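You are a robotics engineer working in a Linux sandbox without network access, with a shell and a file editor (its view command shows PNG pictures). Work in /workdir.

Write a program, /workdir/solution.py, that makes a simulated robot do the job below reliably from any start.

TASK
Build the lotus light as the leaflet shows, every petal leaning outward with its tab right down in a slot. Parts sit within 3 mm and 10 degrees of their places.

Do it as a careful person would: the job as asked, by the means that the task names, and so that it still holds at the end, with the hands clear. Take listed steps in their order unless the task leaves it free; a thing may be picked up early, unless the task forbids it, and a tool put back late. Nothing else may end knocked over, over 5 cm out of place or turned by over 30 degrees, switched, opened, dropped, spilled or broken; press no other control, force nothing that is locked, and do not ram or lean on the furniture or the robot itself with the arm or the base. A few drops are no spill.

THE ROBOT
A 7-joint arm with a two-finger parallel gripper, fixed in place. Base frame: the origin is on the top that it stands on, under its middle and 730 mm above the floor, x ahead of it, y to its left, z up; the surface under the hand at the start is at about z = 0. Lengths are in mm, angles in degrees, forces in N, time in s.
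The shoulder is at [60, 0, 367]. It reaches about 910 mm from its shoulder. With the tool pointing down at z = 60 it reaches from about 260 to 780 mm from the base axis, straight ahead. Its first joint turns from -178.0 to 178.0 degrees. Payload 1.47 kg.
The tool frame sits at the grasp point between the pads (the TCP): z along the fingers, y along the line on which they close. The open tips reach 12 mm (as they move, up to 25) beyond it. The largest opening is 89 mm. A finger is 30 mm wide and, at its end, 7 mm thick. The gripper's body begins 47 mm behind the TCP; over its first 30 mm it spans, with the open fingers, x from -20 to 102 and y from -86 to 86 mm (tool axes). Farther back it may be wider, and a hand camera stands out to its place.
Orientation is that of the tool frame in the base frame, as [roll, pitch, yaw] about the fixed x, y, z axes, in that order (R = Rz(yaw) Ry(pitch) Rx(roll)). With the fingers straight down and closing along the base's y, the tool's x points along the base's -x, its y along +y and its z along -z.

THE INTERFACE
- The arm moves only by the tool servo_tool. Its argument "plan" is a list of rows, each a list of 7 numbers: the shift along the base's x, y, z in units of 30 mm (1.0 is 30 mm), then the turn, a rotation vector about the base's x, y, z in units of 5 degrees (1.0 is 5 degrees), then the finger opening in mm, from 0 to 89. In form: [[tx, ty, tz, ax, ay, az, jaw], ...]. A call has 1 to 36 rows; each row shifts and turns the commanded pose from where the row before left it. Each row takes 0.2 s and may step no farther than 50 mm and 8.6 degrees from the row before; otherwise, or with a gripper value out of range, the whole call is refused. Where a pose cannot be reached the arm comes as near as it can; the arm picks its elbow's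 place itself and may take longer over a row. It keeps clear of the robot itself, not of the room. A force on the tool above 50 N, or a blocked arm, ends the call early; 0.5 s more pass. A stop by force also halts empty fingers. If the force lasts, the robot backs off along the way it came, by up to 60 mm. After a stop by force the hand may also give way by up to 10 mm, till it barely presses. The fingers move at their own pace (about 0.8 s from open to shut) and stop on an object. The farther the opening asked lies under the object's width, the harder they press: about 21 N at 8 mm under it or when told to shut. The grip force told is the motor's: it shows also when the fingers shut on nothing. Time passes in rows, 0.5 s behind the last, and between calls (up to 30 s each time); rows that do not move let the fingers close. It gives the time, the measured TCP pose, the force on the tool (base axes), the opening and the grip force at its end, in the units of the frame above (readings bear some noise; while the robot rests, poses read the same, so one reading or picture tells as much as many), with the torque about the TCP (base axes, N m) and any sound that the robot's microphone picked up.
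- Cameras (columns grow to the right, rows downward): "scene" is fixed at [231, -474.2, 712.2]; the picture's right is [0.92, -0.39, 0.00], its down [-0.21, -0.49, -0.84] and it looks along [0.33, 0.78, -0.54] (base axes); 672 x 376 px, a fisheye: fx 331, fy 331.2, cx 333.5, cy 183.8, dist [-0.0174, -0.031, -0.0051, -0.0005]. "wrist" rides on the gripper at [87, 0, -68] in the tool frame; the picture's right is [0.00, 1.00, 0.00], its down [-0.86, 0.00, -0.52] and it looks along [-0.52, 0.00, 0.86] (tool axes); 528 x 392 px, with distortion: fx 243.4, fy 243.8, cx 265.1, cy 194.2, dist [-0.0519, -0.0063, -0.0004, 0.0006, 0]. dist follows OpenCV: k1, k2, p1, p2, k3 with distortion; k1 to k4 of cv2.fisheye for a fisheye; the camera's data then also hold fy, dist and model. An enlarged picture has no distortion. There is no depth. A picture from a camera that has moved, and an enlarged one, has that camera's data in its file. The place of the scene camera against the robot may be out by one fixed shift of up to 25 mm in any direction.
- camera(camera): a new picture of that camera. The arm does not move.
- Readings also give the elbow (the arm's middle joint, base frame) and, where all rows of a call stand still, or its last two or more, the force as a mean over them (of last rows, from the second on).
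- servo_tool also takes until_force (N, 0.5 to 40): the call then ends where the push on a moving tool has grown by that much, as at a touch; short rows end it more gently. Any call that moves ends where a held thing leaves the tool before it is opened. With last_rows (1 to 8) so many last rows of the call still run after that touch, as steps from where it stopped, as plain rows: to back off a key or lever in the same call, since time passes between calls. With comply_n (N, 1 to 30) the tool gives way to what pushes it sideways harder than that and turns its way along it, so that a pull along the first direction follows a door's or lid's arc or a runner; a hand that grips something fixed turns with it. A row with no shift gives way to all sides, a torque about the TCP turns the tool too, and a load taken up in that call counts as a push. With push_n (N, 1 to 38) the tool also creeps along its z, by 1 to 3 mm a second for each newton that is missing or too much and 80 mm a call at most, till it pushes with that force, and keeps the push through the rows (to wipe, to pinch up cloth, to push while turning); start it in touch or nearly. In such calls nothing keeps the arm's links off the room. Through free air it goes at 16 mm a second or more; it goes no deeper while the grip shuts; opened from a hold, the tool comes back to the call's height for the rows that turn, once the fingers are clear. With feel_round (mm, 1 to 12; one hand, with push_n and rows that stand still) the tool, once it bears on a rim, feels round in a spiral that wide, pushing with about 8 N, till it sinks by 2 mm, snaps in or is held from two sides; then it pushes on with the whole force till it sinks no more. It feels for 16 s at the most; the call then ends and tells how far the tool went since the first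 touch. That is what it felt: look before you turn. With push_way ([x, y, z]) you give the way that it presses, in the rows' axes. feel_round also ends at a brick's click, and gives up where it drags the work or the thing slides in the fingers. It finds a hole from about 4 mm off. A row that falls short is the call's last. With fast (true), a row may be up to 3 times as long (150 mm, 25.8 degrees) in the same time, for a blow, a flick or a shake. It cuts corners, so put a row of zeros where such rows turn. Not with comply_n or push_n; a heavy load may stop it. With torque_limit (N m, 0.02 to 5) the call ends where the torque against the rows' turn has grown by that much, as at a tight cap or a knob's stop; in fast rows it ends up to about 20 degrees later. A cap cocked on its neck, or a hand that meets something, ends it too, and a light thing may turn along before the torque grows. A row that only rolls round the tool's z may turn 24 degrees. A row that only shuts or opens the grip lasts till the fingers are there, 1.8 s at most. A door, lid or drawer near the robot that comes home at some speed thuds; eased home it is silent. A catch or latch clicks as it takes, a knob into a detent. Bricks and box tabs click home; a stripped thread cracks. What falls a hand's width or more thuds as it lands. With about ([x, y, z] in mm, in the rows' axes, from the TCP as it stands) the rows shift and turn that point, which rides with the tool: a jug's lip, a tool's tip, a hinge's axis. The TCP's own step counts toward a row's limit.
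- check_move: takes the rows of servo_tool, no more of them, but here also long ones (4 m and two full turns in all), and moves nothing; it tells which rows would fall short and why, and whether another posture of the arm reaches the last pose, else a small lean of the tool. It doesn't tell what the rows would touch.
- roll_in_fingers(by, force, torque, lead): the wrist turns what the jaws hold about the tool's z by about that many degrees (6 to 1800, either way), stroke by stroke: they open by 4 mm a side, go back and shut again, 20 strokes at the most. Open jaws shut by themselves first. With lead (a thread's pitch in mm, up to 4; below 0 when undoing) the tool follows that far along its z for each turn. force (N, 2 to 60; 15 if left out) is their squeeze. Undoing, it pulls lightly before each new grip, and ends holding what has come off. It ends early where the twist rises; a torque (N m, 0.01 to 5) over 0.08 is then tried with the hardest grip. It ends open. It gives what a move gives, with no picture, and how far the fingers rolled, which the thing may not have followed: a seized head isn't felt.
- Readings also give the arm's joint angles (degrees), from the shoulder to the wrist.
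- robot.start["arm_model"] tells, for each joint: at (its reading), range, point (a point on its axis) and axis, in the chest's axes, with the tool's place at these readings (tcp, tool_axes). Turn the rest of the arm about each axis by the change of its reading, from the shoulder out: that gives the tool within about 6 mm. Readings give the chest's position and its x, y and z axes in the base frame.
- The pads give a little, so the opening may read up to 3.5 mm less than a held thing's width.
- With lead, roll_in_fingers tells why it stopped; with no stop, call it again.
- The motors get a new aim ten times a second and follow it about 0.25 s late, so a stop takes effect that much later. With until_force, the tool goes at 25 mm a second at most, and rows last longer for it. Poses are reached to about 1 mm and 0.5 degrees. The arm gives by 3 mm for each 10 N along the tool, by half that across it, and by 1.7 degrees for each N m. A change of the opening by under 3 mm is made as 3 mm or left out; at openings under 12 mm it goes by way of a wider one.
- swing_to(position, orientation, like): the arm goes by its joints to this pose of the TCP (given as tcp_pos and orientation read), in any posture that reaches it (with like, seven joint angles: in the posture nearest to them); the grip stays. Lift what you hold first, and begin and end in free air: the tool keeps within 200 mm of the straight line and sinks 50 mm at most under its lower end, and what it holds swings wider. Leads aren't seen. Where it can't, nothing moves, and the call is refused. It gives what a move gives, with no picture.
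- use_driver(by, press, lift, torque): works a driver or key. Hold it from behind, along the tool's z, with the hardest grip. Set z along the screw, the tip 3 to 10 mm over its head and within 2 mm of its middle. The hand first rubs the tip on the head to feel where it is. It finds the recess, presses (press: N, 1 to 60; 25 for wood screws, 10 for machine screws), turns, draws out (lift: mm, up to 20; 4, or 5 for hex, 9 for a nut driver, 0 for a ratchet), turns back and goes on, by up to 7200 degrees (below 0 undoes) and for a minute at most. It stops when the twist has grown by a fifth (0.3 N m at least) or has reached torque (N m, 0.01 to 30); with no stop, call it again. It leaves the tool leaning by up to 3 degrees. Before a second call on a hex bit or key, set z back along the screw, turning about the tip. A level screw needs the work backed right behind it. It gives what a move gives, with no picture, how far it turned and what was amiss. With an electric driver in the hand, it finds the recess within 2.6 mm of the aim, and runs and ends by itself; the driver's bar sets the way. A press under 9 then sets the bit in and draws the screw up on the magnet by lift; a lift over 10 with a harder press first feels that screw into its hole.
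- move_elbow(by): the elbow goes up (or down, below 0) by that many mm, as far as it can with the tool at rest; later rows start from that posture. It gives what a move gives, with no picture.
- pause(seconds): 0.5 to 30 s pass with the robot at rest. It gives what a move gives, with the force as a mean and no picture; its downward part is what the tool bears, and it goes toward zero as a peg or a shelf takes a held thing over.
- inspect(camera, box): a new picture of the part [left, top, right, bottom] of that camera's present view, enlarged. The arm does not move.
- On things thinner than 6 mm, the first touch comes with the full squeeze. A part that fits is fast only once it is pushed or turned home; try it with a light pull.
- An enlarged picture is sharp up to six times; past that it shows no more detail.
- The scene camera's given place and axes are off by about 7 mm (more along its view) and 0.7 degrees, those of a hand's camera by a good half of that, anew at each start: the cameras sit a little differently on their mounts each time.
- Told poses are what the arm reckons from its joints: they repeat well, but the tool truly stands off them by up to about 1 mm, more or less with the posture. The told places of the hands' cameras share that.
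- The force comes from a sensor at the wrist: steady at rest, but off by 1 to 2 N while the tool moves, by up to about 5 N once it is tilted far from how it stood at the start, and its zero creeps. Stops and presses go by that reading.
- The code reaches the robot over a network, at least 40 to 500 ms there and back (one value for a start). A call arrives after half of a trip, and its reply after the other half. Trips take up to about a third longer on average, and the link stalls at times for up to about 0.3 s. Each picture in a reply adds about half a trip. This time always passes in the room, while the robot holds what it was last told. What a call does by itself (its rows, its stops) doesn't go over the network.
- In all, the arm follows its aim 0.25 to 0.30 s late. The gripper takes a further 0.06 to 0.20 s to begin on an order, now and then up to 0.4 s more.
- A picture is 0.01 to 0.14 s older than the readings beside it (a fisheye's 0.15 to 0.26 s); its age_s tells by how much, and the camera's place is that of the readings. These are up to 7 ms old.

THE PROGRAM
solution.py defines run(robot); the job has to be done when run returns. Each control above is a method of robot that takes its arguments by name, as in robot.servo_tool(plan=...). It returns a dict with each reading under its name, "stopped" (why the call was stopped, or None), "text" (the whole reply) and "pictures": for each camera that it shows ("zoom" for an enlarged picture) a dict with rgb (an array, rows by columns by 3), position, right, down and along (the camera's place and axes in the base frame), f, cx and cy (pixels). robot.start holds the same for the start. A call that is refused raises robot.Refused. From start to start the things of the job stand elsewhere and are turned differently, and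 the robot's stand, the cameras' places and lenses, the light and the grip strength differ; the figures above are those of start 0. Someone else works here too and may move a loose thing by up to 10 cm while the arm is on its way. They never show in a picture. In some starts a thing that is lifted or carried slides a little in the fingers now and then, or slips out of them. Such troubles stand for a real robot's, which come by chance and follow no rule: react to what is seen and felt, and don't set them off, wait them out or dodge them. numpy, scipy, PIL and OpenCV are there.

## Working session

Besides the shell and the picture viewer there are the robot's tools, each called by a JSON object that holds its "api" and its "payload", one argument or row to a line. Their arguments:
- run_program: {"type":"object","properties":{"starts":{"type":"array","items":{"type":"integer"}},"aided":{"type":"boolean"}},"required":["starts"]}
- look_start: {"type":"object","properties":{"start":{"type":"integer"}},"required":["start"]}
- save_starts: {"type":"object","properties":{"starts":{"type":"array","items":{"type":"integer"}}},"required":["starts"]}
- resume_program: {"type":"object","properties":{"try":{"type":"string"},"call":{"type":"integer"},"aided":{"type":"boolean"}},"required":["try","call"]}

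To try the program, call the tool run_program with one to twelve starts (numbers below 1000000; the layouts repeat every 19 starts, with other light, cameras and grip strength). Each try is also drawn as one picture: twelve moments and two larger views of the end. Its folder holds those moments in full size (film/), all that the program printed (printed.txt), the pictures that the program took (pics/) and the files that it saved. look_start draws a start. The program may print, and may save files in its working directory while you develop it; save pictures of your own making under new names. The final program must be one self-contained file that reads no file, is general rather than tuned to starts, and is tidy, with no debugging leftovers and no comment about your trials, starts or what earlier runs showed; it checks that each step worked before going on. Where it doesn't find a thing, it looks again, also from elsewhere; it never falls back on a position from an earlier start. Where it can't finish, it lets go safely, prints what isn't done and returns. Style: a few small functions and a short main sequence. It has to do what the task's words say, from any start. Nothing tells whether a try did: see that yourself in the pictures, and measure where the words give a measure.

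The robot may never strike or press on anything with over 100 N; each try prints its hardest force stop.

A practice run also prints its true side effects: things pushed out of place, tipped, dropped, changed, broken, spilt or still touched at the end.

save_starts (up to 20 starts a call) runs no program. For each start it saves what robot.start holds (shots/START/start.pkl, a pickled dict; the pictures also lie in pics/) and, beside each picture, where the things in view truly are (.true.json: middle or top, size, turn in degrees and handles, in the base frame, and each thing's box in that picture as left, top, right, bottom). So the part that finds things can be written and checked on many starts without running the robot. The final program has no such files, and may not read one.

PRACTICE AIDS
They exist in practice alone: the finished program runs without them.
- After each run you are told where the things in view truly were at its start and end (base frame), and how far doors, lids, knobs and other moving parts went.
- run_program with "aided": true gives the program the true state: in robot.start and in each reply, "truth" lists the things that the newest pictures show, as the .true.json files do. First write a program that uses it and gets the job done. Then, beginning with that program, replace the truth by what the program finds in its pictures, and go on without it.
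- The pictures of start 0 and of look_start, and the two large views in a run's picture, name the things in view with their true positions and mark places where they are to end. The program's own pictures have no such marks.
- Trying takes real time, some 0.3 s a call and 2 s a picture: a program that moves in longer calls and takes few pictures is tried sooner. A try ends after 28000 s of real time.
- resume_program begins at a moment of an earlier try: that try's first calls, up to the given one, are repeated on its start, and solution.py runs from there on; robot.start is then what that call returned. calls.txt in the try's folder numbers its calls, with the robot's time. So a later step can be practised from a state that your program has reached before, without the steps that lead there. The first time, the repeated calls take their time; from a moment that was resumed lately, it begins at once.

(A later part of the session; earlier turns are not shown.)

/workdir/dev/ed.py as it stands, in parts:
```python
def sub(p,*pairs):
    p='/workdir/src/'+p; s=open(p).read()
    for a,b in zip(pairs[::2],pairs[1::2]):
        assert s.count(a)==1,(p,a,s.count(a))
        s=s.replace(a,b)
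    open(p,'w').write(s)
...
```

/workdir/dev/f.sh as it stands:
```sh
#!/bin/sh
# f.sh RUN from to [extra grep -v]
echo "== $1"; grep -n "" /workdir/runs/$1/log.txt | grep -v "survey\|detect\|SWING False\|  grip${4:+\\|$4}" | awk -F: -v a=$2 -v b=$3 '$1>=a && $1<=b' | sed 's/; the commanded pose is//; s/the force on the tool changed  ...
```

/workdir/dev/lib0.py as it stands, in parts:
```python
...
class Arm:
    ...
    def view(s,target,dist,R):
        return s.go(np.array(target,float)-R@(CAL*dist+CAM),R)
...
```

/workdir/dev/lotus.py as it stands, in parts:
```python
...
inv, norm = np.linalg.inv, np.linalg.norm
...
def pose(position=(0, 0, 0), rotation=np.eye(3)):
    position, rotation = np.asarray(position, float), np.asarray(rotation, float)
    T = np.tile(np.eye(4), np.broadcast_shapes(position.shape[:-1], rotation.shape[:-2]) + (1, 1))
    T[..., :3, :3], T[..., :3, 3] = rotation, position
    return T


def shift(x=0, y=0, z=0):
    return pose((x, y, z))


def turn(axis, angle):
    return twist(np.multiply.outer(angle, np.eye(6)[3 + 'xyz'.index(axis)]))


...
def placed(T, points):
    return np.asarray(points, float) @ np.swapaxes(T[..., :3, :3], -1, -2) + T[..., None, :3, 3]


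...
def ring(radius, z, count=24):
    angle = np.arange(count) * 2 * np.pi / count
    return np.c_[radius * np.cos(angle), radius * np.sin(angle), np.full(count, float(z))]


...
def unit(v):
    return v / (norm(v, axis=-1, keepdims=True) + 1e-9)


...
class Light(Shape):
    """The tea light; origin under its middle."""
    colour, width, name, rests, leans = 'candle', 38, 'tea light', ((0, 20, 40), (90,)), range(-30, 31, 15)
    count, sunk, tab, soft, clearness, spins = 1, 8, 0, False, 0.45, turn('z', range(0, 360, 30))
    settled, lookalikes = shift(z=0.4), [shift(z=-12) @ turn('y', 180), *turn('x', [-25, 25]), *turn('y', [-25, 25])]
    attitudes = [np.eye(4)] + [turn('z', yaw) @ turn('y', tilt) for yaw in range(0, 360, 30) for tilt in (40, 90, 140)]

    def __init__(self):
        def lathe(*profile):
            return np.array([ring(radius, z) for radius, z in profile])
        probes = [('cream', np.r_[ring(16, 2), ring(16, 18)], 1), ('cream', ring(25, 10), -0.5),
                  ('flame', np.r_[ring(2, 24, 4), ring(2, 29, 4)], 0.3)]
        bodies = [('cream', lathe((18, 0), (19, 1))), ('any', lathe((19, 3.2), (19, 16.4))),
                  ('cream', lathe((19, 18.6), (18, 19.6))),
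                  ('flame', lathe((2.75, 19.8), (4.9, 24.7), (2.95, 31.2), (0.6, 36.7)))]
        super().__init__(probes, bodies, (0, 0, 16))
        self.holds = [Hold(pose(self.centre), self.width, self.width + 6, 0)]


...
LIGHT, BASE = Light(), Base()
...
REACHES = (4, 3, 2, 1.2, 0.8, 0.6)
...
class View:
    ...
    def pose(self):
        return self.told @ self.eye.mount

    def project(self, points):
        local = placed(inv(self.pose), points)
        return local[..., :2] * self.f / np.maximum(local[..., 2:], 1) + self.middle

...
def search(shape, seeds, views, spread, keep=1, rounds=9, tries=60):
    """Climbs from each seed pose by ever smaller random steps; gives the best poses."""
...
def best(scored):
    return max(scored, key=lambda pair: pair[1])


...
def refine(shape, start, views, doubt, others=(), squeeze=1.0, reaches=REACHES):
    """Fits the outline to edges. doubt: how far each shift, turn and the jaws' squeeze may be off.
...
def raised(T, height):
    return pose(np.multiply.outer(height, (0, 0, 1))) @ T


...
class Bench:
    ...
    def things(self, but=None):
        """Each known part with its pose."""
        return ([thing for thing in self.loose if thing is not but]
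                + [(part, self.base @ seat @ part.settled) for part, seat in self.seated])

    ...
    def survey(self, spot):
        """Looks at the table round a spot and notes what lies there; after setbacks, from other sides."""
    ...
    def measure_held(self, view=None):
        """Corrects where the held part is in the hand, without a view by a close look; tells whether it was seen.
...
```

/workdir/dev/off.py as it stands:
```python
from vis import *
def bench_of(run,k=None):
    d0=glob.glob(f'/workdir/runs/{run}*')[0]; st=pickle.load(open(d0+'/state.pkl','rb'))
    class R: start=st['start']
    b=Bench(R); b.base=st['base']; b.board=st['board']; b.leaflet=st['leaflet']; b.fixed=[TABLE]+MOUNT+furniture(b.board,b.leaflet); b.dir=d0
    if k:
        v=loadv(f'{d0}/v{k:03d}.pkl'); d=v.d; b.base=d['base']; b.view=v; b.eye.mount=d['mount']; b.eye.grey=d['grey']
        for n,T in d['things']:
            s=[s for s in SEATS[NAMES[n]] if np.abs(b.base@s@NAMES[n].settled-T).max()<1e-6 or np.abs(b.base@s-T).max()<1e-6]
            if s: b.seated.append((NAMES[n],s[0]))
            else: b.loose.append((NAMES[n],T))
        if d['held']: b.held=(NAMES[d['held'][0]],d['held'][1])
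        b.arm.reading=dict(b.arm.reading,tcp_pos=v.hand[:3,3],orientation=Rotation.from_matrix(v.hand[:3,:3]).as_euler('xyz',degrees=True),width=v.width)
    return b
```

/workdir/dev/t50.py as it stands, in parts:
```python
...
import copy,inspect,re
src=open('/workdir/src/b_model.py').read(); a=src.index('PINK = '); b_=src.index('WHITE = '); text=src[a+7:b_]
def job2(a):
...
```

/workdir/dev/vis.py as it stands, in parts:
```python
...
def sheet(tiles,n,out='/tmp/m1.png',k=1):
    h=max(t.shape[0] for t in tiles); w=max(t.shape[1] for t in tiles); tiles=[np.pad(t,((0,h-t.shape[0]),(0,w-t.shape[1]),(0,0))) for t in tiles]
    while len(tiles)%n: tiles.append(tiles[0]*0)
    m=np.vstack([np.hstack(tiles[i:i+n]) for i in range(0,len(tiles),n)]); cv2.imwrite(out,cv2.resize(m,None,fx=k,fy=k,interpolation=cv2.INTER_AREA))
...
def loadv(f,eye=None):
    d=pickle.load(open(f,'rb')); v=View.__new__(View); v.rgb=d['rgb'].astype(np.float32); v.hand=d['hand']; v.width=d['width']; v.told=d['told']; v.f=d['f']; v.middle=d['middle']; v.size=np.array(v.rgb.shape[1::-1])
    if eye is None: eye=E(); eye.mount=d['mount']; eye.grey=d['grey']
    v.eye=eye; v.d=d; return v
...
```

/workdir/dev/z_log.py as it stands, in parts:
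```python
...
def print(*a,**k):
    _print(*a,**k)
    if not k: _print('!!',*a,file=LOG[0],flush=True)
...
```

View /tmp/m1.png

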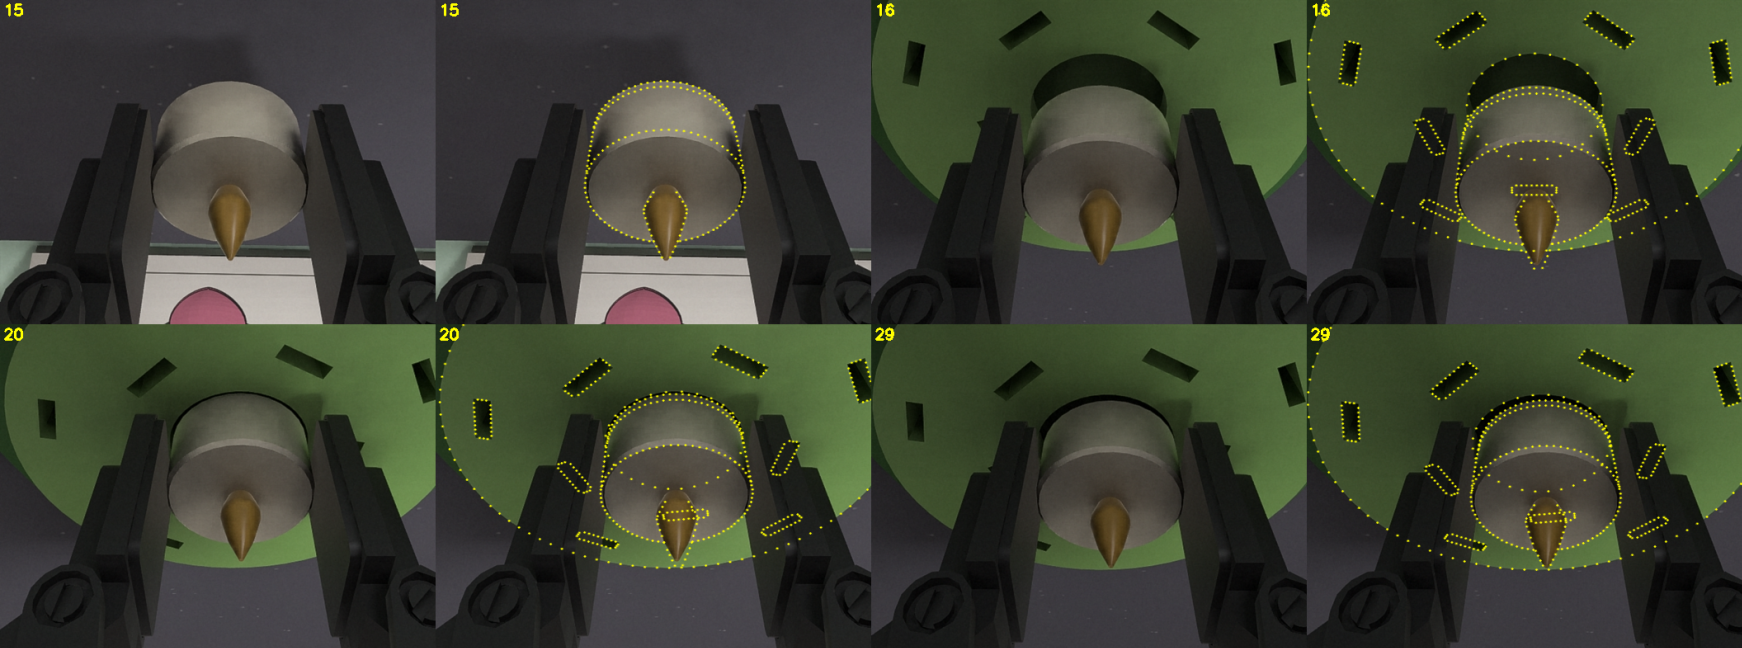

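```bash
cd /workdir/dev; cat vis.py | head -50; cat > t60.py <<'EOF'
from off import *
ims=[]
for run,k in (('040_start39',15),('040_start48',22),('040_start47',17)):
    b=bench_of(run,k); v=b.view
    im=cv2.resize(np.uint8(np.clip(v.rgb*1.3,0,255)),None,fx=2,fy=2,interpolation=cv2.INTER_CUBIC)[60:700,240:820]
    ims.append(im)
cv2.imwrite('/tmp/m1.png',np.concatenate(ims,1)[...,::-1])
EOF
python t60.py
```

```text
import sys,glob,pickle,time; sys.path.insert(0,'/workdir/dev')
from lotus import *
np.set_printoptions(precision=2,suppress=True,linewidth=180)
def load(fs,eye=None):
    ps=[pickle.load(open(f,'rb')) for f in fs]; eye=eye or Eye(ps[0],ps[0]['tcp']); return [View(p,p['tcp'],eye) for p in ps],ps
def draw(v,items,img=None,sq=1):
    im=np.uint8(v.rgb[...,::-1]).copy() if img is None else img
    for shape,T in items:
        T=T@np.diag([1,sq,1,1]); P,S,C=shape.outline(placed(inv(T),v.pose[:3,3])[0])
        for u in v.project(placed(T,P)):
            if np.abs(u).max()<3000: cv2.circle(im,tuple(int(k) for k in u*16),12,(0,255,255),-1,cv2.LINE_AA,shift=4)
    return im
def sheet(tiles,n,out='/tmp/m1.png',k=1):
    h=max(t.shape[0] for t in tiles); w=max(t.shape[1] for t in tiles); tiles=[np.pad(t,((0,h-t.shape[0]),(0,w-t.shape[1]),(0,0))) for t in tiles]
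    while len(tiles)%n: tiles.append(tiles[0]*0)
    m=np.vstack([np.hstack(tiles[i:i+n]) for i in range(0,len(tiles),n)]); cv2.imwrite(out,cv2.resize(m,None,fx=k,fy=k,interpolation=cv2.INTER_AREA))
def grey(views):
    c=np.concatenate([v.chroma[(v.contrast[...,0]>35)&(v.contrast[...,0]<85)] for v in views]); H,a,b=np.histogram2d(c[:,0],c[:,1],bins=40,range=[[-.02,.18],[-.05,.3]]); i,j=np.unravel_index(H.argmax(),H.shape); return np.array([a[i]+.0025,b[j]+.004])
def cmap(v):
    c=v.colours; return np.uint8(np.clip(c['pink'][...,None]*[200,0,255]+c['white'][...,None]*[255,255,255]+c['collar'][...,None]*[0,220,255]+c['green'][...,None]*[0,160,0]+c['board'][...,None]*[90,30,30],0,255))
def ang(T): return Rotation.from_matrix(T[:3,:3]).as_euler('ZYX',degrees=True)
NAMES={p.name:p for p in (PINK,WHITE,LIGHT)}
class E: pass
def loadv(f,eye=None):
    d=pickle.load(open(f,'rb')); v=View.__new__(View); v.rgb=d['rgb'].astype(np.float32); v.hand=d['hand']; v.width=d['width']; v.told=d['told']; v.f=d['f']; v.middle=d['middle']; v.size=np.array(v.rgb.shape[1::-1])
    if eye is None: eye=E(); eye.mount=d['mount']; eye.grey=d['grey']
    v.eye=eye; v.d=d; return v
def run_views(run):
    fs=sorted(glob.glob(f'/workdir/runs/{run}*/v*.pkl')); e=loadv(fs[-1]).eye; return [loadv(f,e) for f in fs]
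def dots(v,P,im,c=(0,255,255)):
    for u in v.project(P):
        if np.abs(u).max()<3000: cv2.circle(im,tuple(int(k) for k in u*16),16,c,-1,cv2.LINE_AA,shift=4)
    return im
def bgr(v): return np.uint8(v.rgb[...,::-1]).copy()
def label(im,t): cv2.putText(im,str(t),(4,18),0,.6,(0,255,255),2); return im
```

View /tmp/m1.png

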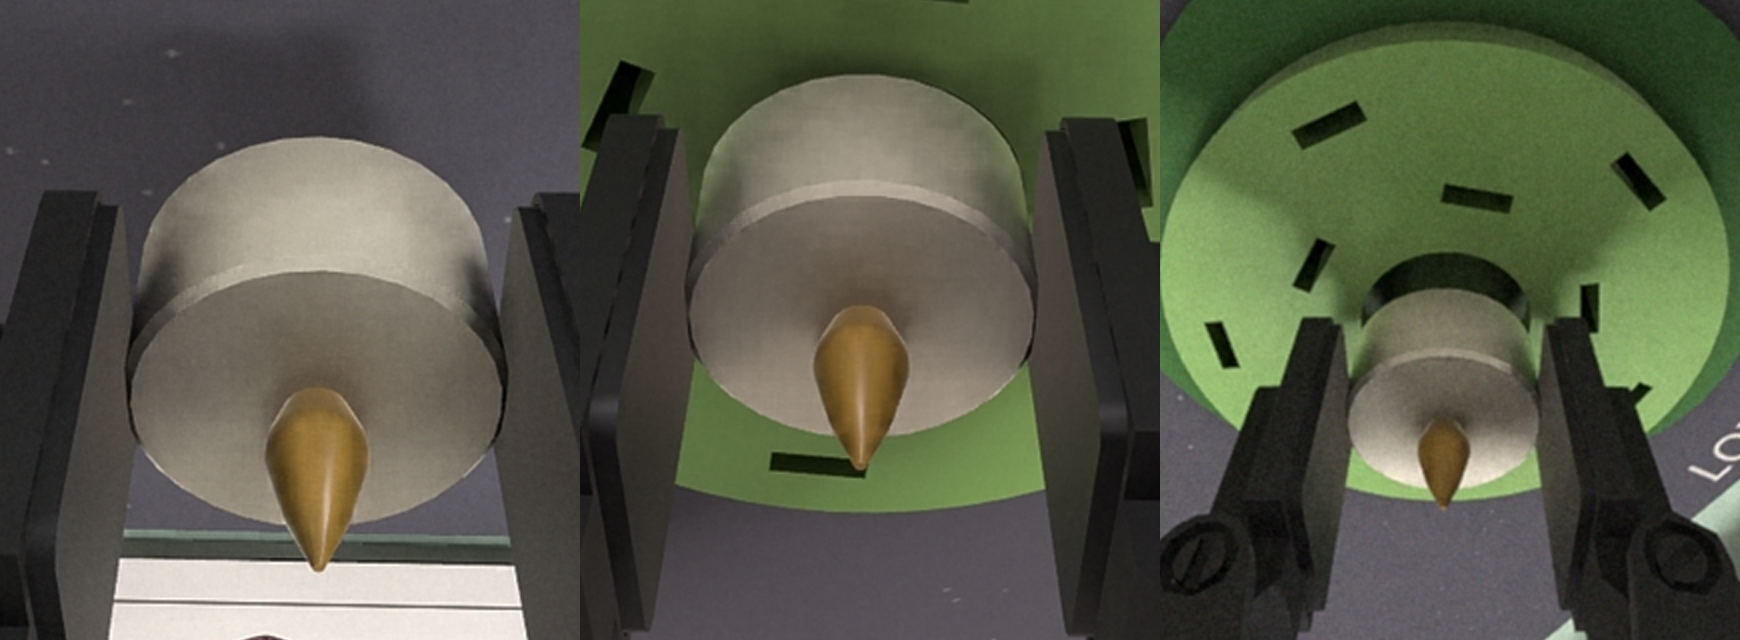

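```bash
cd /workdir/dev; cat > t61.py <<'EOF'
from off import *
import lotus; lotus.DEBUG=lambda *a:None
def lathe(*profile): return np.array([ring(r,z) for r,z in profile])
class L2(Shape):
    def __init__(s,foot=(18,0,1),top=(18,19.6,18.6),crease=1,fl=0):
        super().__init__(LIGHT.probes,[('cream',lathe(foot[:2],(19,foot[2]),(19,top[2]),top[:2])),('flame',lathe((2.75,19.8+fl),(4.9,24.7+fl),(2.95,31.2+fl),(0.6,36.7+fl)))],(0,0,16)); s.top=top; s.cr=crease
    def outline(s,eye):
        o=super().outline(eye)
        if not s.cr: return o
        P=ring(s.top[0],s.top[1],72); S=ring(1,0,72); m=(S@unit(eye-[0,0,19])>0.15)&(eye[2]>30)
        return [np.concatenate(c) for c in zip(o,(P[m],S[m],np.full(m.sum(),'cream')))]
def canon(H):
    a=np.degrees(np.arctan2(H[1,0],H[1,1])); 
    return min((H@turn('z',s*a) for s in (1,-1)),key=lambda T:-T[1,1])
data=[]
for d in sorted(glob.glob('/workdir/runs/0[34][089]_start*')):
    if d.split('/')[-1][:3] not in ('038','039','040'): continue
    vs=[]
    for k in range(12,30):
        v=loadv(f'{d}/v{k:03d}.pkl')
        if v.d['held'] and v.d['held'][0]=='tea light' and v.f>500: vs.append(v)
        elif vs and not v.d['held']: break
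    if len(vs)>=4: data.append((d[-11:],vs[:6]))
def test(M,doubt,verbose=False):
    R=[]
    for n,vs in data:
        H0=canon(vs[0].d['held'][1]); out=[]
        for v in vs:
            T=v.hand@H0
            for _ in range(2): T,q=refine(M,T,[v],doubt)
            H=inv(v.hand)@T; out.append(np.r_[H[:3,3]-H0[:3,3],np.degrees(np.arcsin(H[:2,2])),q])
        out=np.array(out); R.append(np.r_[np.median(out,0),out.std(0)[:5]])
        if verbose: print(n,R[-1])
    R=np.array(R); print(' mean',R[:,:6].mean(0),'sd between',R[:,:5].std(0),'within',np.median(R[:,6:],0),R[:,6:].max(0))
if __name__=='__main__':
  print(len(data))
  for name,M in (('old',LIGHT),('new',L2()),('nocrease',L2(crease=0))):
    for doubt in ((5,1,5,4,8,4),(5,1,5,.3,8,0)):
        print(name,doubt); test(M,doubt)
EOF
timeout 550 python t61.py
```

```text
29
old (5, 1, 5, 4, 8, 4)
 mean [-0.21 -0.02  0.49 -0.26  0.08  0.56] sd between [0.4  0.25 0.27 0.9  0.21] within [0.36 0.04 0.23 0.83 0.09] [2.48 0.11 1.66 2.16 0.64]
old (5, 1, 5, 0.3, 8, 0)
 mean [-0.21 -0.02  0.49 -0.26  0.07  0.56] sd between [0.4  0.25 0.27 0.92 0.18] within [0.37 0.03 0.25 0.57 0.04] [2.32 0.14 1.58 2.07 0.09]
new (5, 1, 5, 4, 8, 4)
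 mean [-0.53 -0.02  0.72  0.59  0.06  0.62] sd between [0.35 0.26 0.29 1.44 0.48] within [0.2  0.04 0.14 0.17 0.08] [1.31 0.18 0.93 1.85 1.2 ]
new (5, 1, 5, 0.3, 8, 0)
 mean [-0.57 -0.02  0.76  0.81  0.05  0.61] sd between [0.4  0.26 0.36 1.61 0.21] within [0.21 0.03 0.15 0.19 0.04] [2.03 0.05 1.42 2.   0.17]
nocrease (5, 1, 5, 4, 8, 4)
 mean [-0.35 -0.02  0.6  -0.12  0.08  0.62] sd between [0.34 0.26 0.24 0.17 0.2 ] within [1.79 0.04 1.18 0.2  0.06] [2.52 0.17 1.86 0.9  0.16]
nocrease (5, 1, 5, 0.3, 8, 0)
 mean [-0.35 -0.02  0.6  -0.12  0.07  0.62] sd between [0.34 0.25 0.25 0.17 0.17] within [1.76 0.04 1.16 0.18 0.04] [2.48 0.2  1.83 1.02 0.07]
```

```bash
cd /workdir/dev; cat > t62.py <<'EOF'
from t61 import *
def test(M,doubt=(5,1,5,4,8,4),verbose=False,sub=1):
    R=[]
    for n,vs in data[::sub]:
        H0=canon(vs[0].d['held'][1]); out=[]
        for v in vs:
            T=v.hand@H0
            if T[2,3]<27: continue
            for _ in range(2): T,q=refine(M,T,[v],doubt,[(BASE,v.d['base'])])
            H=inv(v.hand)@T; out.append(np.r_[H[:3,3]-H0[:3,3],np.degrees(np.arcsin(H[:2,2]-H0[:2,2])),q])
        out=np.array(out); R.append(np.r_[np.median(out,0),out.std(0)[:5]])
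        if verbose: print(n,R[-1])
    R=np.array(R); print(' mean',R[:,:6].mean(0),'sd between',R[:,:5].std(0),'within',np.median(R[:,6:],0),R[:,6:].max(0),flush=True)
if __name__=='__main__':
  for name,M in (('old',LIGHT),('new',L2()),('nocrease',L2(crease=0))):
    print(name); test(M)
  tiles=[]
  for n,vs in data[:3]:
    v=vs[1]; M=L2(crease=0); T=v.hand@canon(vs[0].d['held'][1])
    for _ in range(2): T,q=refine(M,T,[v],(5,1,5,4,8,4),[(BASE,v.d['base'])])
    k=3; im=cv2.resize(bgr(v),None,fx=k,fy=k,interpolation=cv2.INTER_CUBIC); im=np.uint8(np.clip(im*1.4,0,255))
    P=np.r_[L2().outline(placed(inv(T),v.pose[:3,3])[0])[0],ring(19,18.6,72)]
    for u in v.project(placed(T,P)): cv2.circle(im,tuple(int(c) for c in ((u+.5)*k-.5)*16),20,(0,0,255),-1,cv2.LINE_AA,shift=4)
    c=np.int32(v.project(placed(T,[0,0,16]))[0]*k); tiles.append(im[max(0,c[1]-370):c[1]+370,c[0]-300:c[0]+300])
  sheet(tiles,3)
EOF
timeout 550 python t62.py
```

```text
old
 mean [-0.17 -0.02  0.47 -0.34  0.03  0.56] sd between [0.39 0.25 0.26 0.95 0.15] within [0.07 0.03 0.05 0.07 0.06] [0.44 0.07 0.42 1.79 0.58]
new
 mean [-0.48 -0.01  0.7   0.43 -0.    0.63] sd between [0.36 0.26 0.29 1.38 0.38] within [0.07 0.03 0.04 0.08 0.06] [0.45 0.1  0.28 1.86 0.82]
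nocrease
 mean [-0.32 -0.02  0.57 -0.08  0.03  0.63] sd between [0.34 0.26 0.25 0.11 0.12] within [0.06 0.02 0.03 0.08 0.05] [0.15 0.05 0.08 0.33 0.1 ]
```

View /tmp/m1.png

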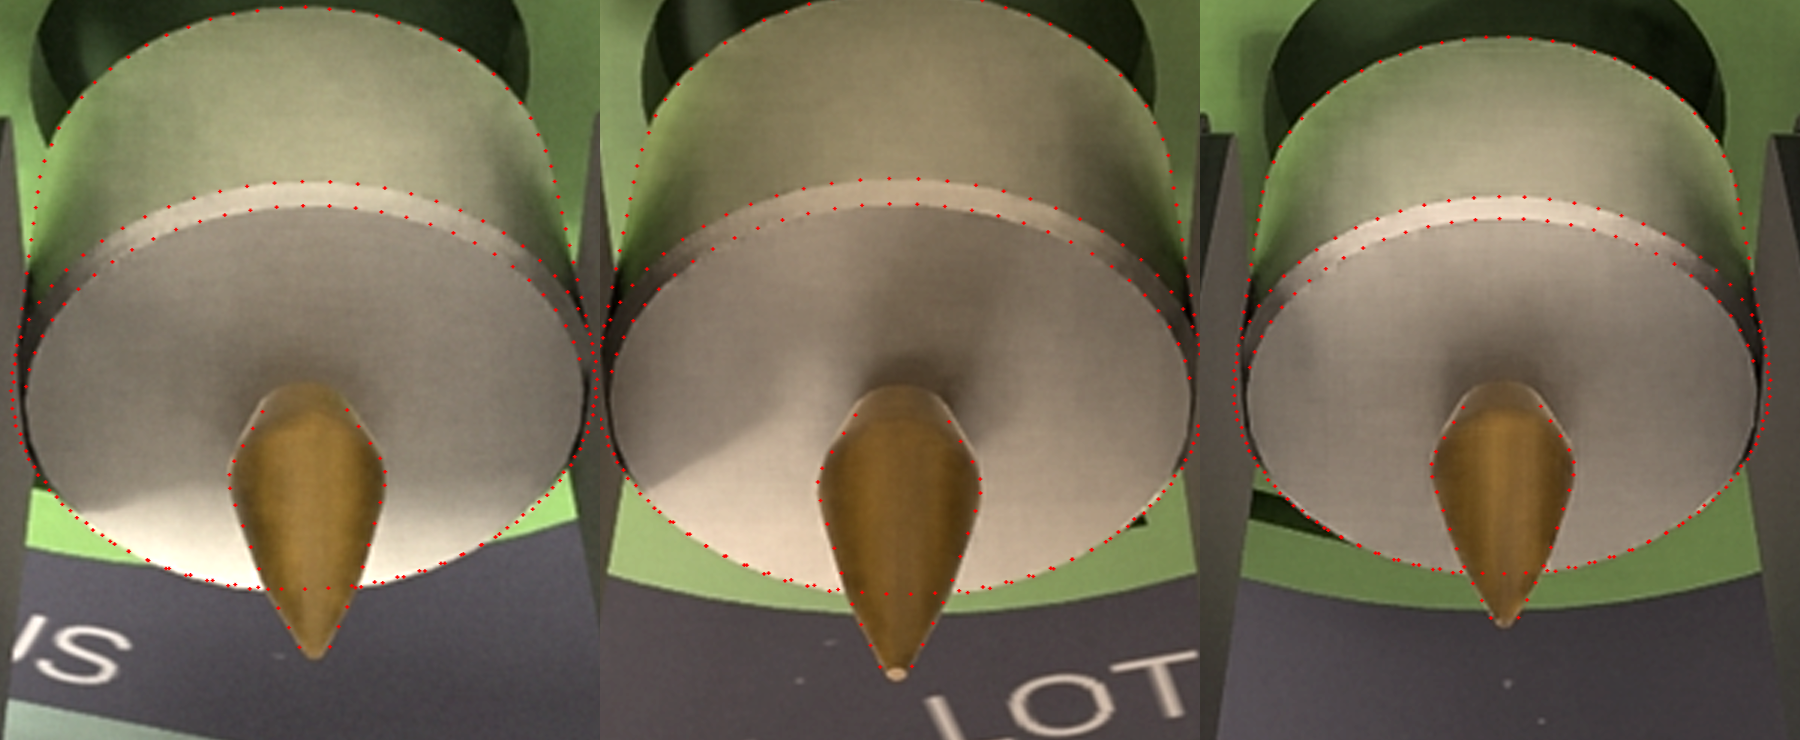

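```bash
cd /workdir/dev; cat t30.py; cat > t63.py <<'EOF'
from t61 import *
import re
NEW=L2(crease=0)
R={}
for d in sorted(glob.glob('/workdir/runs/04*_start*')+glob.glob('/workdir/runs/039*_start*')):
    run=d.split('/')[-1]; k=0; ks=[]; done=set(); held=False
    for l in open(d+'/log.txt'):
        if l.startswith('photo'): k=int(l.split()[1]); ks.append(k)
        if l.startswith('PICK'): light='tea light' in l
        key=None
        if l.startswith('  sits tea'):
            b=bench_of(run,k); survey=b.view.f<500; key='sits survey' if survey else 'sits close'
            vs=[loadv(f'{d}/v{j:03d}.pkl',b.view.eye) for j in (ks[-3:] if survey else ks[-1:])]
            home=b.base@shift(z=-8)@LIGHT.settled; others=[(BASE,b.base)]+[t for t in b.things() if t[0] is not LIGHT]
            f=lambda M: (lambda T,q:np.r_[(inv(home)@T)[:3,3],np.degrees(np.arccos(min(1,(inv(home)@T)[2,2]))),q])(*best(refine(M,raised(home,h),vs,(0.7,0.7,2,2,3,2),others) for h in (0,5)))
        if l.startswith('  home') and light:
            b=bench_of(run,k); v=b.view; key='held home'; home=v.hand@b.held[1]; seat=b.base@shift(z=-8)
            f=lambda M: (lambda T,q:np.r_[(inv(seat)@T)[:3,3],np.degrees(np.arccos(min(1,(inv(seat)@T)[2,2]))),q])(*best(refine(M,home,[v],(0.7,0.7,0.7,2,4,2),[(BASE,b.base)],1,REACHES[i:]) for i in (0,3)))
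        if l.startswith('  seen') and light:
            b=bench_of(run,k); v=b.view; key='seen'; home=[T for p,T in b.loose if p is LIGHT][0]
            if home[2,2]<0.95: continue
            f=lambda M: (lambda T,q:np.r_[(T-home)[:2,3],T[2,3]-6,np.degrees(np.arccos(min(1,T[2,2]))),q])(*refine(M,home,[v],(1,1,.7,1,1,1)))
        if key: R.setdefault(key,[]).append([f(LIGHT),f(NEW)])
for key,r in R.items():
    r=np.array(r)
    for i in (0,1): print(key,len(r),'old new'.split()[i],'mean',r[:,i].mean(0),'sd',r[:,i].std(0),'maxoff',norm(r[:,i,:3],axis=1).max().round(2),'q lows',np.sort(r[:,i,4])[:4])
EOF
timeout 550 python t63.py
```

```text
from off import *
import lotus
def dbg(*a):
    if a[0] in('detect',): print(*map(show,a))
lotus.DEBUG=dbg
run=sys.argv[1]; k=int(sys.argv[2]); n=int(sys.argv[3]) if len(sys.argv)>3 else 3
b=bench_of(run,k); views=[loadv(f'{b.dir}/v{i:03d}.pkl',b.eye) for i in range(k,k+n)]
b.look=lambda *a,**k:views; b.held=None
t0=time.process_time(); b.survey(views[0].d['point']); print('time',time.process_time()-t0)
for p,T in b.loose: print(p.name,show(T))
sheet([label(draw(v,b.things()),i) for i,v in enumerate(views)],3)
if len(sys.argv)>4:
    P=np.array(eval(sys.argv[4]),float); tiles=[]
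    for v in views:
        u=v.project(P[None])[0].round().astype(int); h=50
        def crop(im): return cv2.resize(np.pad(im,((200,200),(200,200),(0,0)))[u[1]+200-h:u[1]+200+h,u[0]+200-h:u[0]+200+h],None,fx=3,fy=3,interpolation=cv2.INTER_CUBIC)
        v.__dict__.pop('colours',None)
        tiles+=[crop(bgr(v)),crop(draw(v,b.loose)),crop(cmap(v)),crop(np.uint8(255*np.dstack([v.colours['cream'],v.colours['flame'],v.colours['flame']])))]
        x,y=u.clip(0,v.size-1); print(v.chroma[y,x]-v.eye.grey,v.contrast[y,x,0])
    sheet(tiles,4)
seen 54 old mean [0.52 0.58 1.23 0.31 0.76] sd [1.17 0.73 0.38 0.22 0.11] maxoff 4.02 q lows [0.   0.73 0.73 0.74]
seen 54 new mean [0.51 0.56 1.01 0.39 0.88] sd [1.12 0.72 0.36 0.26 0.13] maxoff 3.89 q lows [0.   0.81 0.82 0.84]
held home 22 old mean [-0.03 -0.03  0.65  0.21  0.74] sd [0.34 0.28 0.17 0.11 0.03] maxoff 1.05 q lows [0.67 0.7  0.71 0.71]
held home 22 new mean [-0.04 -0.03  0.59  0.15  0.71] sd [0.34 0.27 0.17 0.11 0.02] maxoff 1.06 q lows [0.66 0.68 0.68 0.69]
sits close 22 old mean [ 0.09 -0.06  0.62  0.23  0.9 ] sd [0.35 0.31 0.23 0.08 0.02] maxoff 1.08 q lows [0.86 0.87 0.88 0.88]
sits close 22 new mean [ 0.09 -0.05  0.43  0.28  0.9 ] sd [0.32 0.26 0.23 0.08 0.02] maxoff 0.94 q lows [0.86 0.88 0.88 0.88]
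sits survey 31 old mean [-0.46  0.08 -0.07  1.03  0.78] sd [0.92 1.07 1.11 0.43 0.13] maxoff 4.61 q lows [0.15 0.63 0.64 0.67]
sits survey 31 new mean [-0.4   0.14  0.05  0.84  0.81] sd [0.88 1.03 1.04 0.35 0.14] maxoff 4.18 q lows [0.15 0.65 0.68 0.69]
```

```bash
cd /workdir/dev; cat > e62.py <<'EOF'
from ed import *
sub('b_model.py','''        bodies = [('cream', lathe((18, 0), (19, 1))), ('any', lathe((19, 3.2), (19, 16.4))),
                  ('cream', lathe((19, 18.6), (18, 19.6))),
''','''        bodies = [('cream', lathe((18, 0), (19, 1), (19, 10), (19, 18.6), (18, 19.6))),
''')
EOF
cp lotus.py lotus_old.py; python e62.py; sh build.sh; cat > t64.py <<'EOF'
import glob,re
out=[]
for d in sorted(glob.glob('/workdir/runs/0[234]*_start*')):
    try: L=open(d+'/log.txt').read().split('\n')
    except: continue
    ks=[];seen=set()
    for l in L:
        if l.startswith('photo'): ks.append(int(l.split()[1]))
        m=l.startswith('detect tea light') and re.search(r'\] \[ *([^\]]*)\]<\[ *([^\]]*)\] \[([^\]]*)\]',l)
        if m:
            a=list(map(float,m.group(2).split())); q=max(map(float,m.group(3).split()))
            if max(abs(a[1]),abs(a[2]))>30 and q>0.4 and ks[-1] not in seen: seen.add(ks[-1]); out.append((d.split('/')[-1],ks[-3],m.group(1),a,q))
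for o in out: print(*o)
EOF
python t64.py | tail -30
```

```text
033_start12 16 386.95 129.27  32.87 [-49.3, -43.9, -176.2] 0.77
033_start12 22 450.24  92.78  32.99 [-173.3, 5.2, -136.9] 0.68
033_start12 28 409.49  46.18  32.09 [85.6, 40.0, 170.9] 0.5
033_start12 34 279.87  29.42  25.41 [12.6, 62.3, 92.7] 0.54
033_start17 22 393.15 -142.15   25.71 [-91.1, 63.3, -90.2] 0.55
037_start17 16 386.99 -144.5    34.03 [98.1, 23.4, 142.4] 0.67
037_start17 21 406.07 -132.05   33.35 [118.5, 42.4, -165.1] 0.71
037_start4 16 340.69 194.11  24.01 [101.4, 66.9, 92.5] 0.6
```

```bash
cd /workdir/dev; cat > t65.py <<'EOF'
from off import *
import lotus, lotus_old
lotus.DEBUG=lambda *a:None
NEWB=LIGHT.bodies,LIGHT.colours
def use(old):
    LIGHT.bodies,LIGHT.colours=(lotus_old.LIGHT.bodies,lotus_old.LIGHT.colours) if old else NEWB
    for a in ('triangles','cloud','radius'): LIGHT.__dict__.pop(a,None)
cases=[('033_start12',16),('033_start12',22),('033_start12',28),('033_start12',34),('033_start17',22),('037_start17',16),('037_start17',21),('037_start4',16)]+[(f'040_start{s}',10) for s in range(39,51,2)]
for run,k in cases:
    out=[]
    for old in (1,0):
        use(old); b=bench_of(run,k); views=[loadv(f'{b.dir}/v{i:03d}.pkl',b.eye) for i in range(k,k+3)]
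        b.look=lambda *a,**k:views; b.held=None; b.loose=[t for t in b.loose if t[0] is not LIGHT]
        qs=[]
        lotus.DEBUG=lambda *a: qs.append(max(a[4])) if a[:2]==('detect','tea light') else None
        b.survey(views[0].d['point'])
        out.append(' '.join(f'{placed(T,p.centre)[0].round(1)} axis {T[:3,2]}' for p,T in b.loose if p is LIGHT)+f' q {np.round(qs,2)}')
    print(run,k,*out,sep='  |  ',flush=True)
EOF
timeout 570 python t65.py
```

```text
033_start12  |  16  |  [395.  121.6  21.4] axis [ 0.5  -0.49 -0.72] q [0.76]  |  [394.8 121.5  21.4] axis [ 0.47 -0.5  -0.73] q [0.94]
033_start12  |  22  |  [452.5  82.1  21.6] axis [ 0.14 -0.67 -0.73] q [0.68]  |  [452.4  82.2  21.5] axis [ 0.12 -0.68 -0.72] q [0.88]
033_start12  |  28  |  [414.9  41.   21.2] axis [ 0.7   0.14 -0.7 ] q [0.69]  |  [411.   35.8  21.9] axis [ 0.03 -0.66 -0.75] q [0.66]
033_start12  |  34  |  [282.8  13.7  25. ] axis [ 0.18 -0.98 -0.02] q [0.55]  |  [282.7  13.6  25.1] axis [ 0.17 -0.98 -0.02] q [0.43 0.91]
033_start17  |  22  |  [ 409.1 -142.4   25.7] axis [ 1.   -0.02  0.  ] q [0.55]  |  [ 409.1 -142.4   25.9] axis [ 1.   -0.03 -0.  ] q [0.85]
037_start17  |  16  |  [ 397.3 -148.1   22.3] axis [ 0.63 -0.23 -0.74] q [0.67]  |  [ 397.1 -148.4   22. ] axis [ 0.61 -0.25 -0.75] q [0.93]
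037_start17  |  21  |  [ 407.5 -143.2   22. ] axis [ 0.09 -0.7  -0.71] q [0.71]  |  [ 404.5 -138.6   25.3] axis [-0.39 -0.01 -0.92] q [0.73]
037_start4  |  16  |  [344.2 194.7  25.2] axis [-0.99 -0.16  0.02] q [0.54]  |  [356.6 196.6  24.9] axis [ 0.99  0.16 -0.02] q [0.9]
040_start39  |  10  |  [617.  -60.9  22.4] axis [-0.01  0.01  1.  ] q [0.73]  |  [616.8 -60.9  23. ] axis [-0.01 -0.    1.  ] q [0.83]
040_start41  |  10  |  [648.3 -94.2  22.5] axis [-0.01  0.01  1.  ] q [0.79]  |  [648.3 -94.2  22.7] axis [-0.  0.  1.] q [0.92]
040_start43  |  10  |  [ 425.6 -412.1   22.3] axis [-0.    0.01  1.  ] q [0.78]  |  [ 425.6 -412.2   22.2] axis [0.01 0.01 1.  ] q [0.88]
040_start45  |  10  |  [ 406.3 -152.2   22.7] axis [-0.01  0.04  1.  ] q [0.7]  |  [ 406.3 -152.3   22.4] axis [-0.02  0.02  1.  ] q [0.78]
040_start47  |  10  |  [ 439.8 -119.4   22.4] axis [-0.01  0.02  1.  ] q [0.74]  |  [ 439.8 -119.5   22.4] axis [-0.01  0.02  1.  ] q [0.82]
040_start49  |  10  |  [ 446.2 -188.1   24.2] axis [-0.02  0.05  1.  ] q [0.65]  |  [ 446.2 -188.1   24.5] axis [-0.    0.06  1.  ] q [0.69]
```

```bash
cd /workdir/dev; cat > t66.py <<'EOF'
from off import *
import lotus
L0=LIGHT.lookalikes
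L1=[shift(z=-12) @ turn('y', 180), *[shift(z=-6)@turn(a,t)@shift(z=6) for a in 'xy' for t in (-50,-25,25,50)]]
for run,k in [('033_start12',28),('037_start17',21),('033_start12',22),('037_start17',16)]:
    for L in (L0,L1):
      for rep in range(2):
        LIGHT.lookalikes=L; b=bench_of(run,k); views=[loadv(f'{b.dir}/v{i:03d}.pkl',b.eye) for i in range(k,k+3)]
        b.look=lambda *a,**k:views; b.held=None; b.loose=[t for t in b.loose if t[0] is not LIGHT]
        qs=[]
        lotus.DEBUG=lambda *a: qs.append(max(a[4])) if a[:2]==('detect','tea light') else None
        b.survey(views[0].d['point'])
        print(run,k,len(L),' '.join(f'{placed(T,p.centre)[0].round(1)} axis {T[:3,2]}' for p,T in b.loose if p is LIGHT)+f' q {np.round(qs,2)}',flush=True)
EOF
timeout 570 python t66.py; cd ..; sh dev/f.sh 040_start48 36 62 | cut -c1-130
```

```text
033_start12 28 5 [408.8  39.9  19.1] axis [-0.27 -0.01 -0.96] q [0.67]
033_start12 28 5 [411.   35.9  21.9] axis [ 0.06 -0.66 -0.75] q [0.68]
033_start12 28 9 [414.8  40.8  21.7] axis [ 0.67  0.12 -0.74] q [0.91]
033_start12 28 9 [414.9  40.7  21.5] axis [ 0.67  0.12 -0.73] q [0.91]
037_start17 21 5 [ 407.4 -143.    21.8] axis [ 0.09 -0.68 -0.73] q [0.94]
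037_start17 21 5 [ 407.5 -143.    21.8] axis [ 0.09 -0.68 -0.73] q [0.94]
037_start17 21 9 [ 407.4 -143.1   21.9] axis [ 0.09 -0.69 -0.72] q [0.94]
037_start17 21 9 [ 407.5 -143.    21.9] axis [ 0.1  -0.69 -0.72] q [0.94]
033_start12 22 5 [454.8  87.5  23.9] axis [ 0.52  0.1  -0.85] q [0.73]
033_start12 22 5 [452.5  82.2  21.6] axis [ 0.13 -0.67 -0.73] q [0.89]
033_start12 22 9 [452.4  82.2  21.5] axis [ 0.12 -0.67 -0.73] q [0.88]
033_start12 22 9 [452.5  82.3  21.7] axis [ 0.13 -0.66 -0.74] q [0.89]
037_start17 16 5 [ 397.1 -148.4   22. ] axis [ 0.61 -0.26 -0.75] q [0.93]
037_start17 16 5 [ 392.9 -151.6   22.6] axis [-0.09 -0.75 -0.65] q [0.76]
037_start17 16 9 [ 397.2 -148.3   22.1] axis [ 0.62 -0.25 -0.74] q [0.93]
037_start17 16 9 [ 397.1 -148.4   22. ] axis [ 0.61 -0.26 -0.75] q [0.93]
== 040_start48
37:photo 15 98.50 [ 419. -464.3 71.7]<[147.6 0.2 179.9]
38: held [ 0.58 -0.29 -0.18]<[-1.3 0.1 -0.1] 0.67 37.80 21.10
39: reach 3 True [-48. 44. -5. 99. 6. 38. 156.]
40:place tea light [-5.77 -0.31 34.3 ]<[-178.5 -0. 179.9] True True
42:photo 16 102.60 [ 283.9 -347.2 71.4]<[151.1 0.2 179.8]
43: held [-0.9 0.07 0.66]<[0.5 3.7 0.5] 0.42 37.80 21.00
44:photo 17 102.60 [ 283.9 -347.2 71.4]<[151.1 0.2 179.8]
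45: base [-0.53 -0.16 0.25]<[-0. -0. 0.] 0.95
47:photo 18 105.80 [ 282.5 -346.6 71.4]<[ 150.7 3.7 -179.6]
48: held [-0.47 -0. 0.33]<[-0.1 0.2 -0.1] 0.43 37.80 21.50
49: base [ 0.02 -0.03 -0.41]<[ 0. -0. 0.] 0.95
50: foot [-0.47 -0.38 12.59]<[-0. 0.3 -0.2] [0.30 0.20 -0.30]
52:photo 19 107.30 [ 282.6 -347. 61.6]<[ 150.7 3.7 -179.6]
53: held [-0.39 0.02 0.31]<[-0.1 0.1 0.3] 0.44 37.80 21.10
54: base [ 0.13 -0.16 0.17]<[-0. -0. 0.] 0.96
55: foot [-0.57 -0.58 2.94]<[-0.2 0.4 0.1] [0.20 -0.50 -0.10]
57:photo 20 109.30 [ 283.1 -346.1 54.4]<[ 150.7 4.1 -179.4]
58: held [ 6.64 0.01 -4.33]<[-0.9 -3.4 -0.5] 0.71 37.80 21.50
59: base [ 1.09 -0.2 -0.04]<[-0.1 -0. -0. ] 0.93
60: foot [ 5.22 -0.06 -8.51]<[-1. -3.4 -0.5] [0.20 0.40 0.20]
62:photo 21 112.90 [ 283.4 -346.2 72.6]<[ 150.7 4.1 -179.4]
```

```bash
cd /workdir/dev; cat > e63.py <<'EOF'
from ed import *
sub('b_model.py','''    settled, lookalikes = shift(z=0.4), [shift(z=-12) @ turn('y', 180), *turn('x', [-25, 25]), *turn('y', [-25, 25])]
''','''    settled = shift(z=0.4)
    lookalikes = [shift(z=-6) @ turn(axis, angle) @ shift(z=6) for axis in 'xy' for angle in (180, -50, -25, 25, 50)]
''')
EOF
python e63.py; sh build.sh; cat > t67.py <<'EOF'
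from off import *
import lotus
lotus.DEBUG=lambda *a:None
allq=[]
for d in sorted(glob.glob('/workdir/runs/04*_start*')+glob.glob('/workdir/runs/03[89]*_start*')):
    run=d.split('/')[-1]; k=0; H=None; out=[]; prevl=''
    L=open(d+'/log.txt').read().split('\n')
    for i,l in enumerate(L):
        if l.startswith('photo'): k=int(l.split()[1])
        if l.startswith('PICK'):
            if 'tea light' not in l: break
            H=None
        if l.startswith('  held'):
            b=bench_of(run,k); v=b.view; track=any(x.startswith('  foot') for x in L[i+1:i+6] if not x.startswith('  base')) and L[i+1].startswith('  base')
            if H is None: H=H0=b.held[1]; lf=0.65
            b.held=(LIGHT,H); b.last_fit=lf; b.photo=lambda *a:v
            ok=b.measure_held(v if track else None); H=b.held[1]; lf=b.last_fit
            dd=np.r_[H[:3,3]-H0[:3,3],np.degrees(np.arcsin(H[:2,2]-H0[:2,2]))]
            out.append(np.r_[dd,lf,ok,(v.hand@H)[2,3]-26])
    out=np.array(out); dev=np.abs(out[:,:5]-out[0,:5]).max(0); allq.append(out[:,5].min())
    print(run,len(out),'first',out[0,:6],'maxdev',dev,'minq',out[:,5].min().round(2),out[:,6].all(),flush=True)
    if dev[:3].max()>1.5: print(out)
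EOF
timeout 570 python t67.py
```

```text
038_start19 8 first [-0.82 -0.06  0.84  0.06  0.11  0.76] maxdev [0.26 0.04 0.16 0.26 0.13] minq 0.6 True
038_start20 6 first [-0.7  -0.04  0.85 -0.27 -0.1   0.78] maxdev [0.23 0.05 0.14 0.38 0.11] minq 0.61 True
038_start21 6 first [ 0.18 -0.49  0.36 -0.29  0.08  0.79] maxdev [0.18 0.02 0.1  0.29 0.08] minq 0.64 True
038_start22 6 first [-0.78  0.11  1.02 -0.15 -0.08  0.79] maxdev [0.08 0.11 0.09 0.25 0.22] minq 0.63 True
038_start23 6 first [-0.17  0.03  0.26  0.04 -0.08  0.75] maxdev [0.69 0.12 0.53 0.21 0.21] minq 0.59 True
038_start24 6 first [-0.11  0.14  0.98 -0.19  0.05  0.76] maxdev [0.13 0.11 0.11 0.16 0.19] minq 0.61 True
038_start25 10 first [-0.12 -0.66  0.69 -0.23  0.06  0.78] maxdev [0.2  0.1  0.13 0.27 0.26] minq 0.62 True
038_start26 8 first [-0.67  0.17  0.32 -0.13 -0.08  0.74] maxdev [0.34 0.08 0.23 0.35 0.11] minq 0.63 True
038_start27 6 first [-0.05 -0.13  0.54 -0.27  0.14  0.73] maxdev [0.12 0.04 0.09 0.18 0.11] minq 0.62 True
038_start28 6 first [-0.49  0.5   0.39 -0.01  0.03  0.79] maxdev [0.11 0.05 0.06 0.2  0.21] minq 0.64 True
039_start29 7 first [-0.63 -0.02 -0.22  0.08  0.09  0.73] maxdev [0.19 0.05 0.53 0.29 0.26] minq 0.62 True
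039_start30 6 first [-0.59  0.07  0.58 -0.35 -0.17  0.74] maxdev [0.21 0.03 0.3  0.51 0.1 ] minq 0.6 True
039_start31 6 first [-0.58  0.06  0.72  0.01 -0.06  0.76] maxdev [0.2  0.07 0.19 0.17 0.17] minq 0.61 True
039_start32 6 first [-0.03  0.24  0.77 -0.2   0.13  0.74] maxdev [0.55 0.09 0.42 0.3  0.19] minq 0.59 True
039_start33 6 first [-0.21 -0.12  0.2  -0.26 -0.05  0.76] maxdev [0.18 0.09 0.13 0.13 0.19] minq 0.63 True
039_start34 7 first [-0.17 -0.05  0.18 -0.04 -0.02  0.72] maxdev [1.01 0.13 0.86 0.45 0.19] minq 0.57 True
039_start35 6 first [-0.06  0.21  0.46 -0.13  0.12  0.78] maxdev [0.73 0.05 0.51 0.29 0.1 ] minq 0.6 True
039_start36 6 first [-0.41  0.14  0.66  0.11  0.02  0.8 ] maxdev [0.27 0.04 0.13 0.42 0.13] minq 0.64 True
039_start37 6 first [-0.23 -0.07  0.48 -0.26  0.16  0.78] maxdev [0.25 0.09 0.23 0.12 0.09] minq 0.61 True
039_start38 6 first [-0.07 -0.06  0.37 -0.   -0.14  0.76] maxdev [0.9  0.06 0.66 0.31 0.08] minq 0.61 True
040_start39 30 first [ 0.48  0.16  0.87  0.18 -0.08  0.79] maxdev [0.35 0.07 0.22 1.13 0.17] minq 0.62 True
040_start40 7 first [-0.38 -0.32  0.56 -0.26  0.24  0.72] maxdev [0.31 0.06 0.29 0.28 0.14] minq 0.55 True
040_start41 6 first [ 0.17  0.04  0.15 -0.15 -0.11  0.8 ] maxdev [0.21 0.11 0.16 0.24 0.24] minq 0.62 True
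040_start42 6 first [ 0.09  0.16  0.27 -0.07  0.21  0.78] maxdev [0.18 0.08 0.13 0.18 0.13] minq 0.62 True
040_start43 6 first [ 0.09 -0.03  0.27 -0.37 -0.19  0.8 ] maxdev [0.16 0.1  0.13 0.22 0.09] minq 0.64 True
040_start44 7 first [-0.61  0.    0.45 -0.19 -0.03  0.71] maxdev [0.38 0.16 0.45 0.58 0.18] minq 0.59 True
040_start45 6 first [-0.07 -0.62  0.31 -0.03  0.1   0.77] maxdev [0.15 0.05 0.07 0.18 0.08] minq 0.61 True
040_start46 6 first [-0.35  0.16  0.47 -0.08  0.01  0.75] maxdev [0.14 0.09 0.06 0.16 0.15] minq 0.63 True
040_start47 6 first [-0.46  0.34  0.48  0.16  0.13  0.74] maxdev [0.24 0.05 0.16 0.25 0.1 ] minq 0.58 True
040_start48 33 first [-0.59 -0.29  0.2  -0.22  0.1   0.79] maxdev [ 3.58  0.23  0.91 14.66  1.06] minq 0.64 True
[[ -0.59  -0.29   0.2   -0.22   0.1    0.79   1.    11.4 ]
 [ -0.52  -0.22   0.13  -0.33   0.01   0.68   1.    11.17]
 [ -0.46  -0.22   0.07  -0.24  -0.03   0.67   1.    11.65]
 [ -0.33  -0.23  -0.07  -0.33  -0.01   0.68   1.     1.97]
 [ -0.41  -0.25   0.02  -0.36   0.05   0.77   1.    -5.25]
 [ -0.57  -0.26   0.17  -0.12   0.06   0.68   1.    12.82]
 [ -0.57  -0.27   0.22  -0.34   0.05   0.68   1.     6.06]
 [ -0.4   -0.21   0.11  -0.75  -0.04   0.68   1.     1.06]
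 [ -0.24  -0.24   0.06  -1.47   0.01   0.68   1.     1.01]
 [  0.07  -0.24   0.    -2.55  -0.04   0.68   1.     0.91]
 [ -0.15  -0.26   0.19  -2.27   0.     0.68   1.    18.53]
 [  0.02  -0.23  -0.01  -2.41  -0.08   0.66   1.     6.19]
 [  0.08  -0.23  -0.01  -2.64  -0.09   0.68   1.     1.09]
 [  0.39  -0.2   -0.05  -3.92  -0.2    0.68   1.     0.92]
 [  1.32  -0.19  -0.32  -7.33  -0.36   0.69   1.     0.71]
 [  1.27  -0.23  -0.23  -7.24  -0.22   0.7    1.    19.18]
 [  1.25  -0.22  -0.21  -7.22  -0.22   0.67   1.     5.5 ]
 [  1.32  -0.25  -0.24  -7.39  -0.2    0.68   1.     5.71]
 [  1.4   -0.23  -0.34  -7.78  -0.28   0.68   1.     1.38]
 [  1.72  -0.18  -0.41  -9.01  -0.43   0.68   1.     1.12]
 [  1.92  -0.15  -0.44  -9.7   -0.52   0.68   1.     0.68]
 [  1.52  -0.13  -0.12  -9.33  -0.57   0.69   1.    18.93]
 [  1.73  -0.2   -0.24  -9.46  -0.47   0.68   1.     5.23]
 [  1.82  -0.15  -0.32  -9.8   -0.56   0.67   1.     1.  ]
 [  2.54  -0.07  -0.53 -12.84  -0.75   0.67   1.     0.67]
 [  2.98  -0.06  -0.71 -14.88  -0.96   0.71   1.     0.48]
 [  2.81  -0.1   -0.48 -14.81  -0.88   0.68   1.    18.98]
 [ -0.82  -0.25   0.87  -0.13   0.04   0.83   1.    57.5 ]
 [ -0.99  -0.25   0.99   0.07   0.04   0.7    1.    57.69]
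 [ -0.78  -0.24   0.87  -0.23   0.     0.64   1.    12.3 ]
 [ -0.79  -0.27   0.89  -0.2    0.09   0.65   1.     1.78]
 [ -0.86  -0.22   0.92  -0.26  -0.01   0.73   1.    -3.86]
 [ -0.97  -0.26   0.97  -0.09   0.06   0.75   1.    -7.41]]
040_start49 6 first [ 0.24 -0.03  0.38 -0.26 -0.07  0.79] maxdev [0.16 0.05 0.11 0.31 0.14] minq 0.63 True
040_start50 6 first [-0.62 -0.    0.2  -0.13  0.1   0.75] maxdev [0.09 0.05 0.07 0.15 0.08] minq 0.6 True
```

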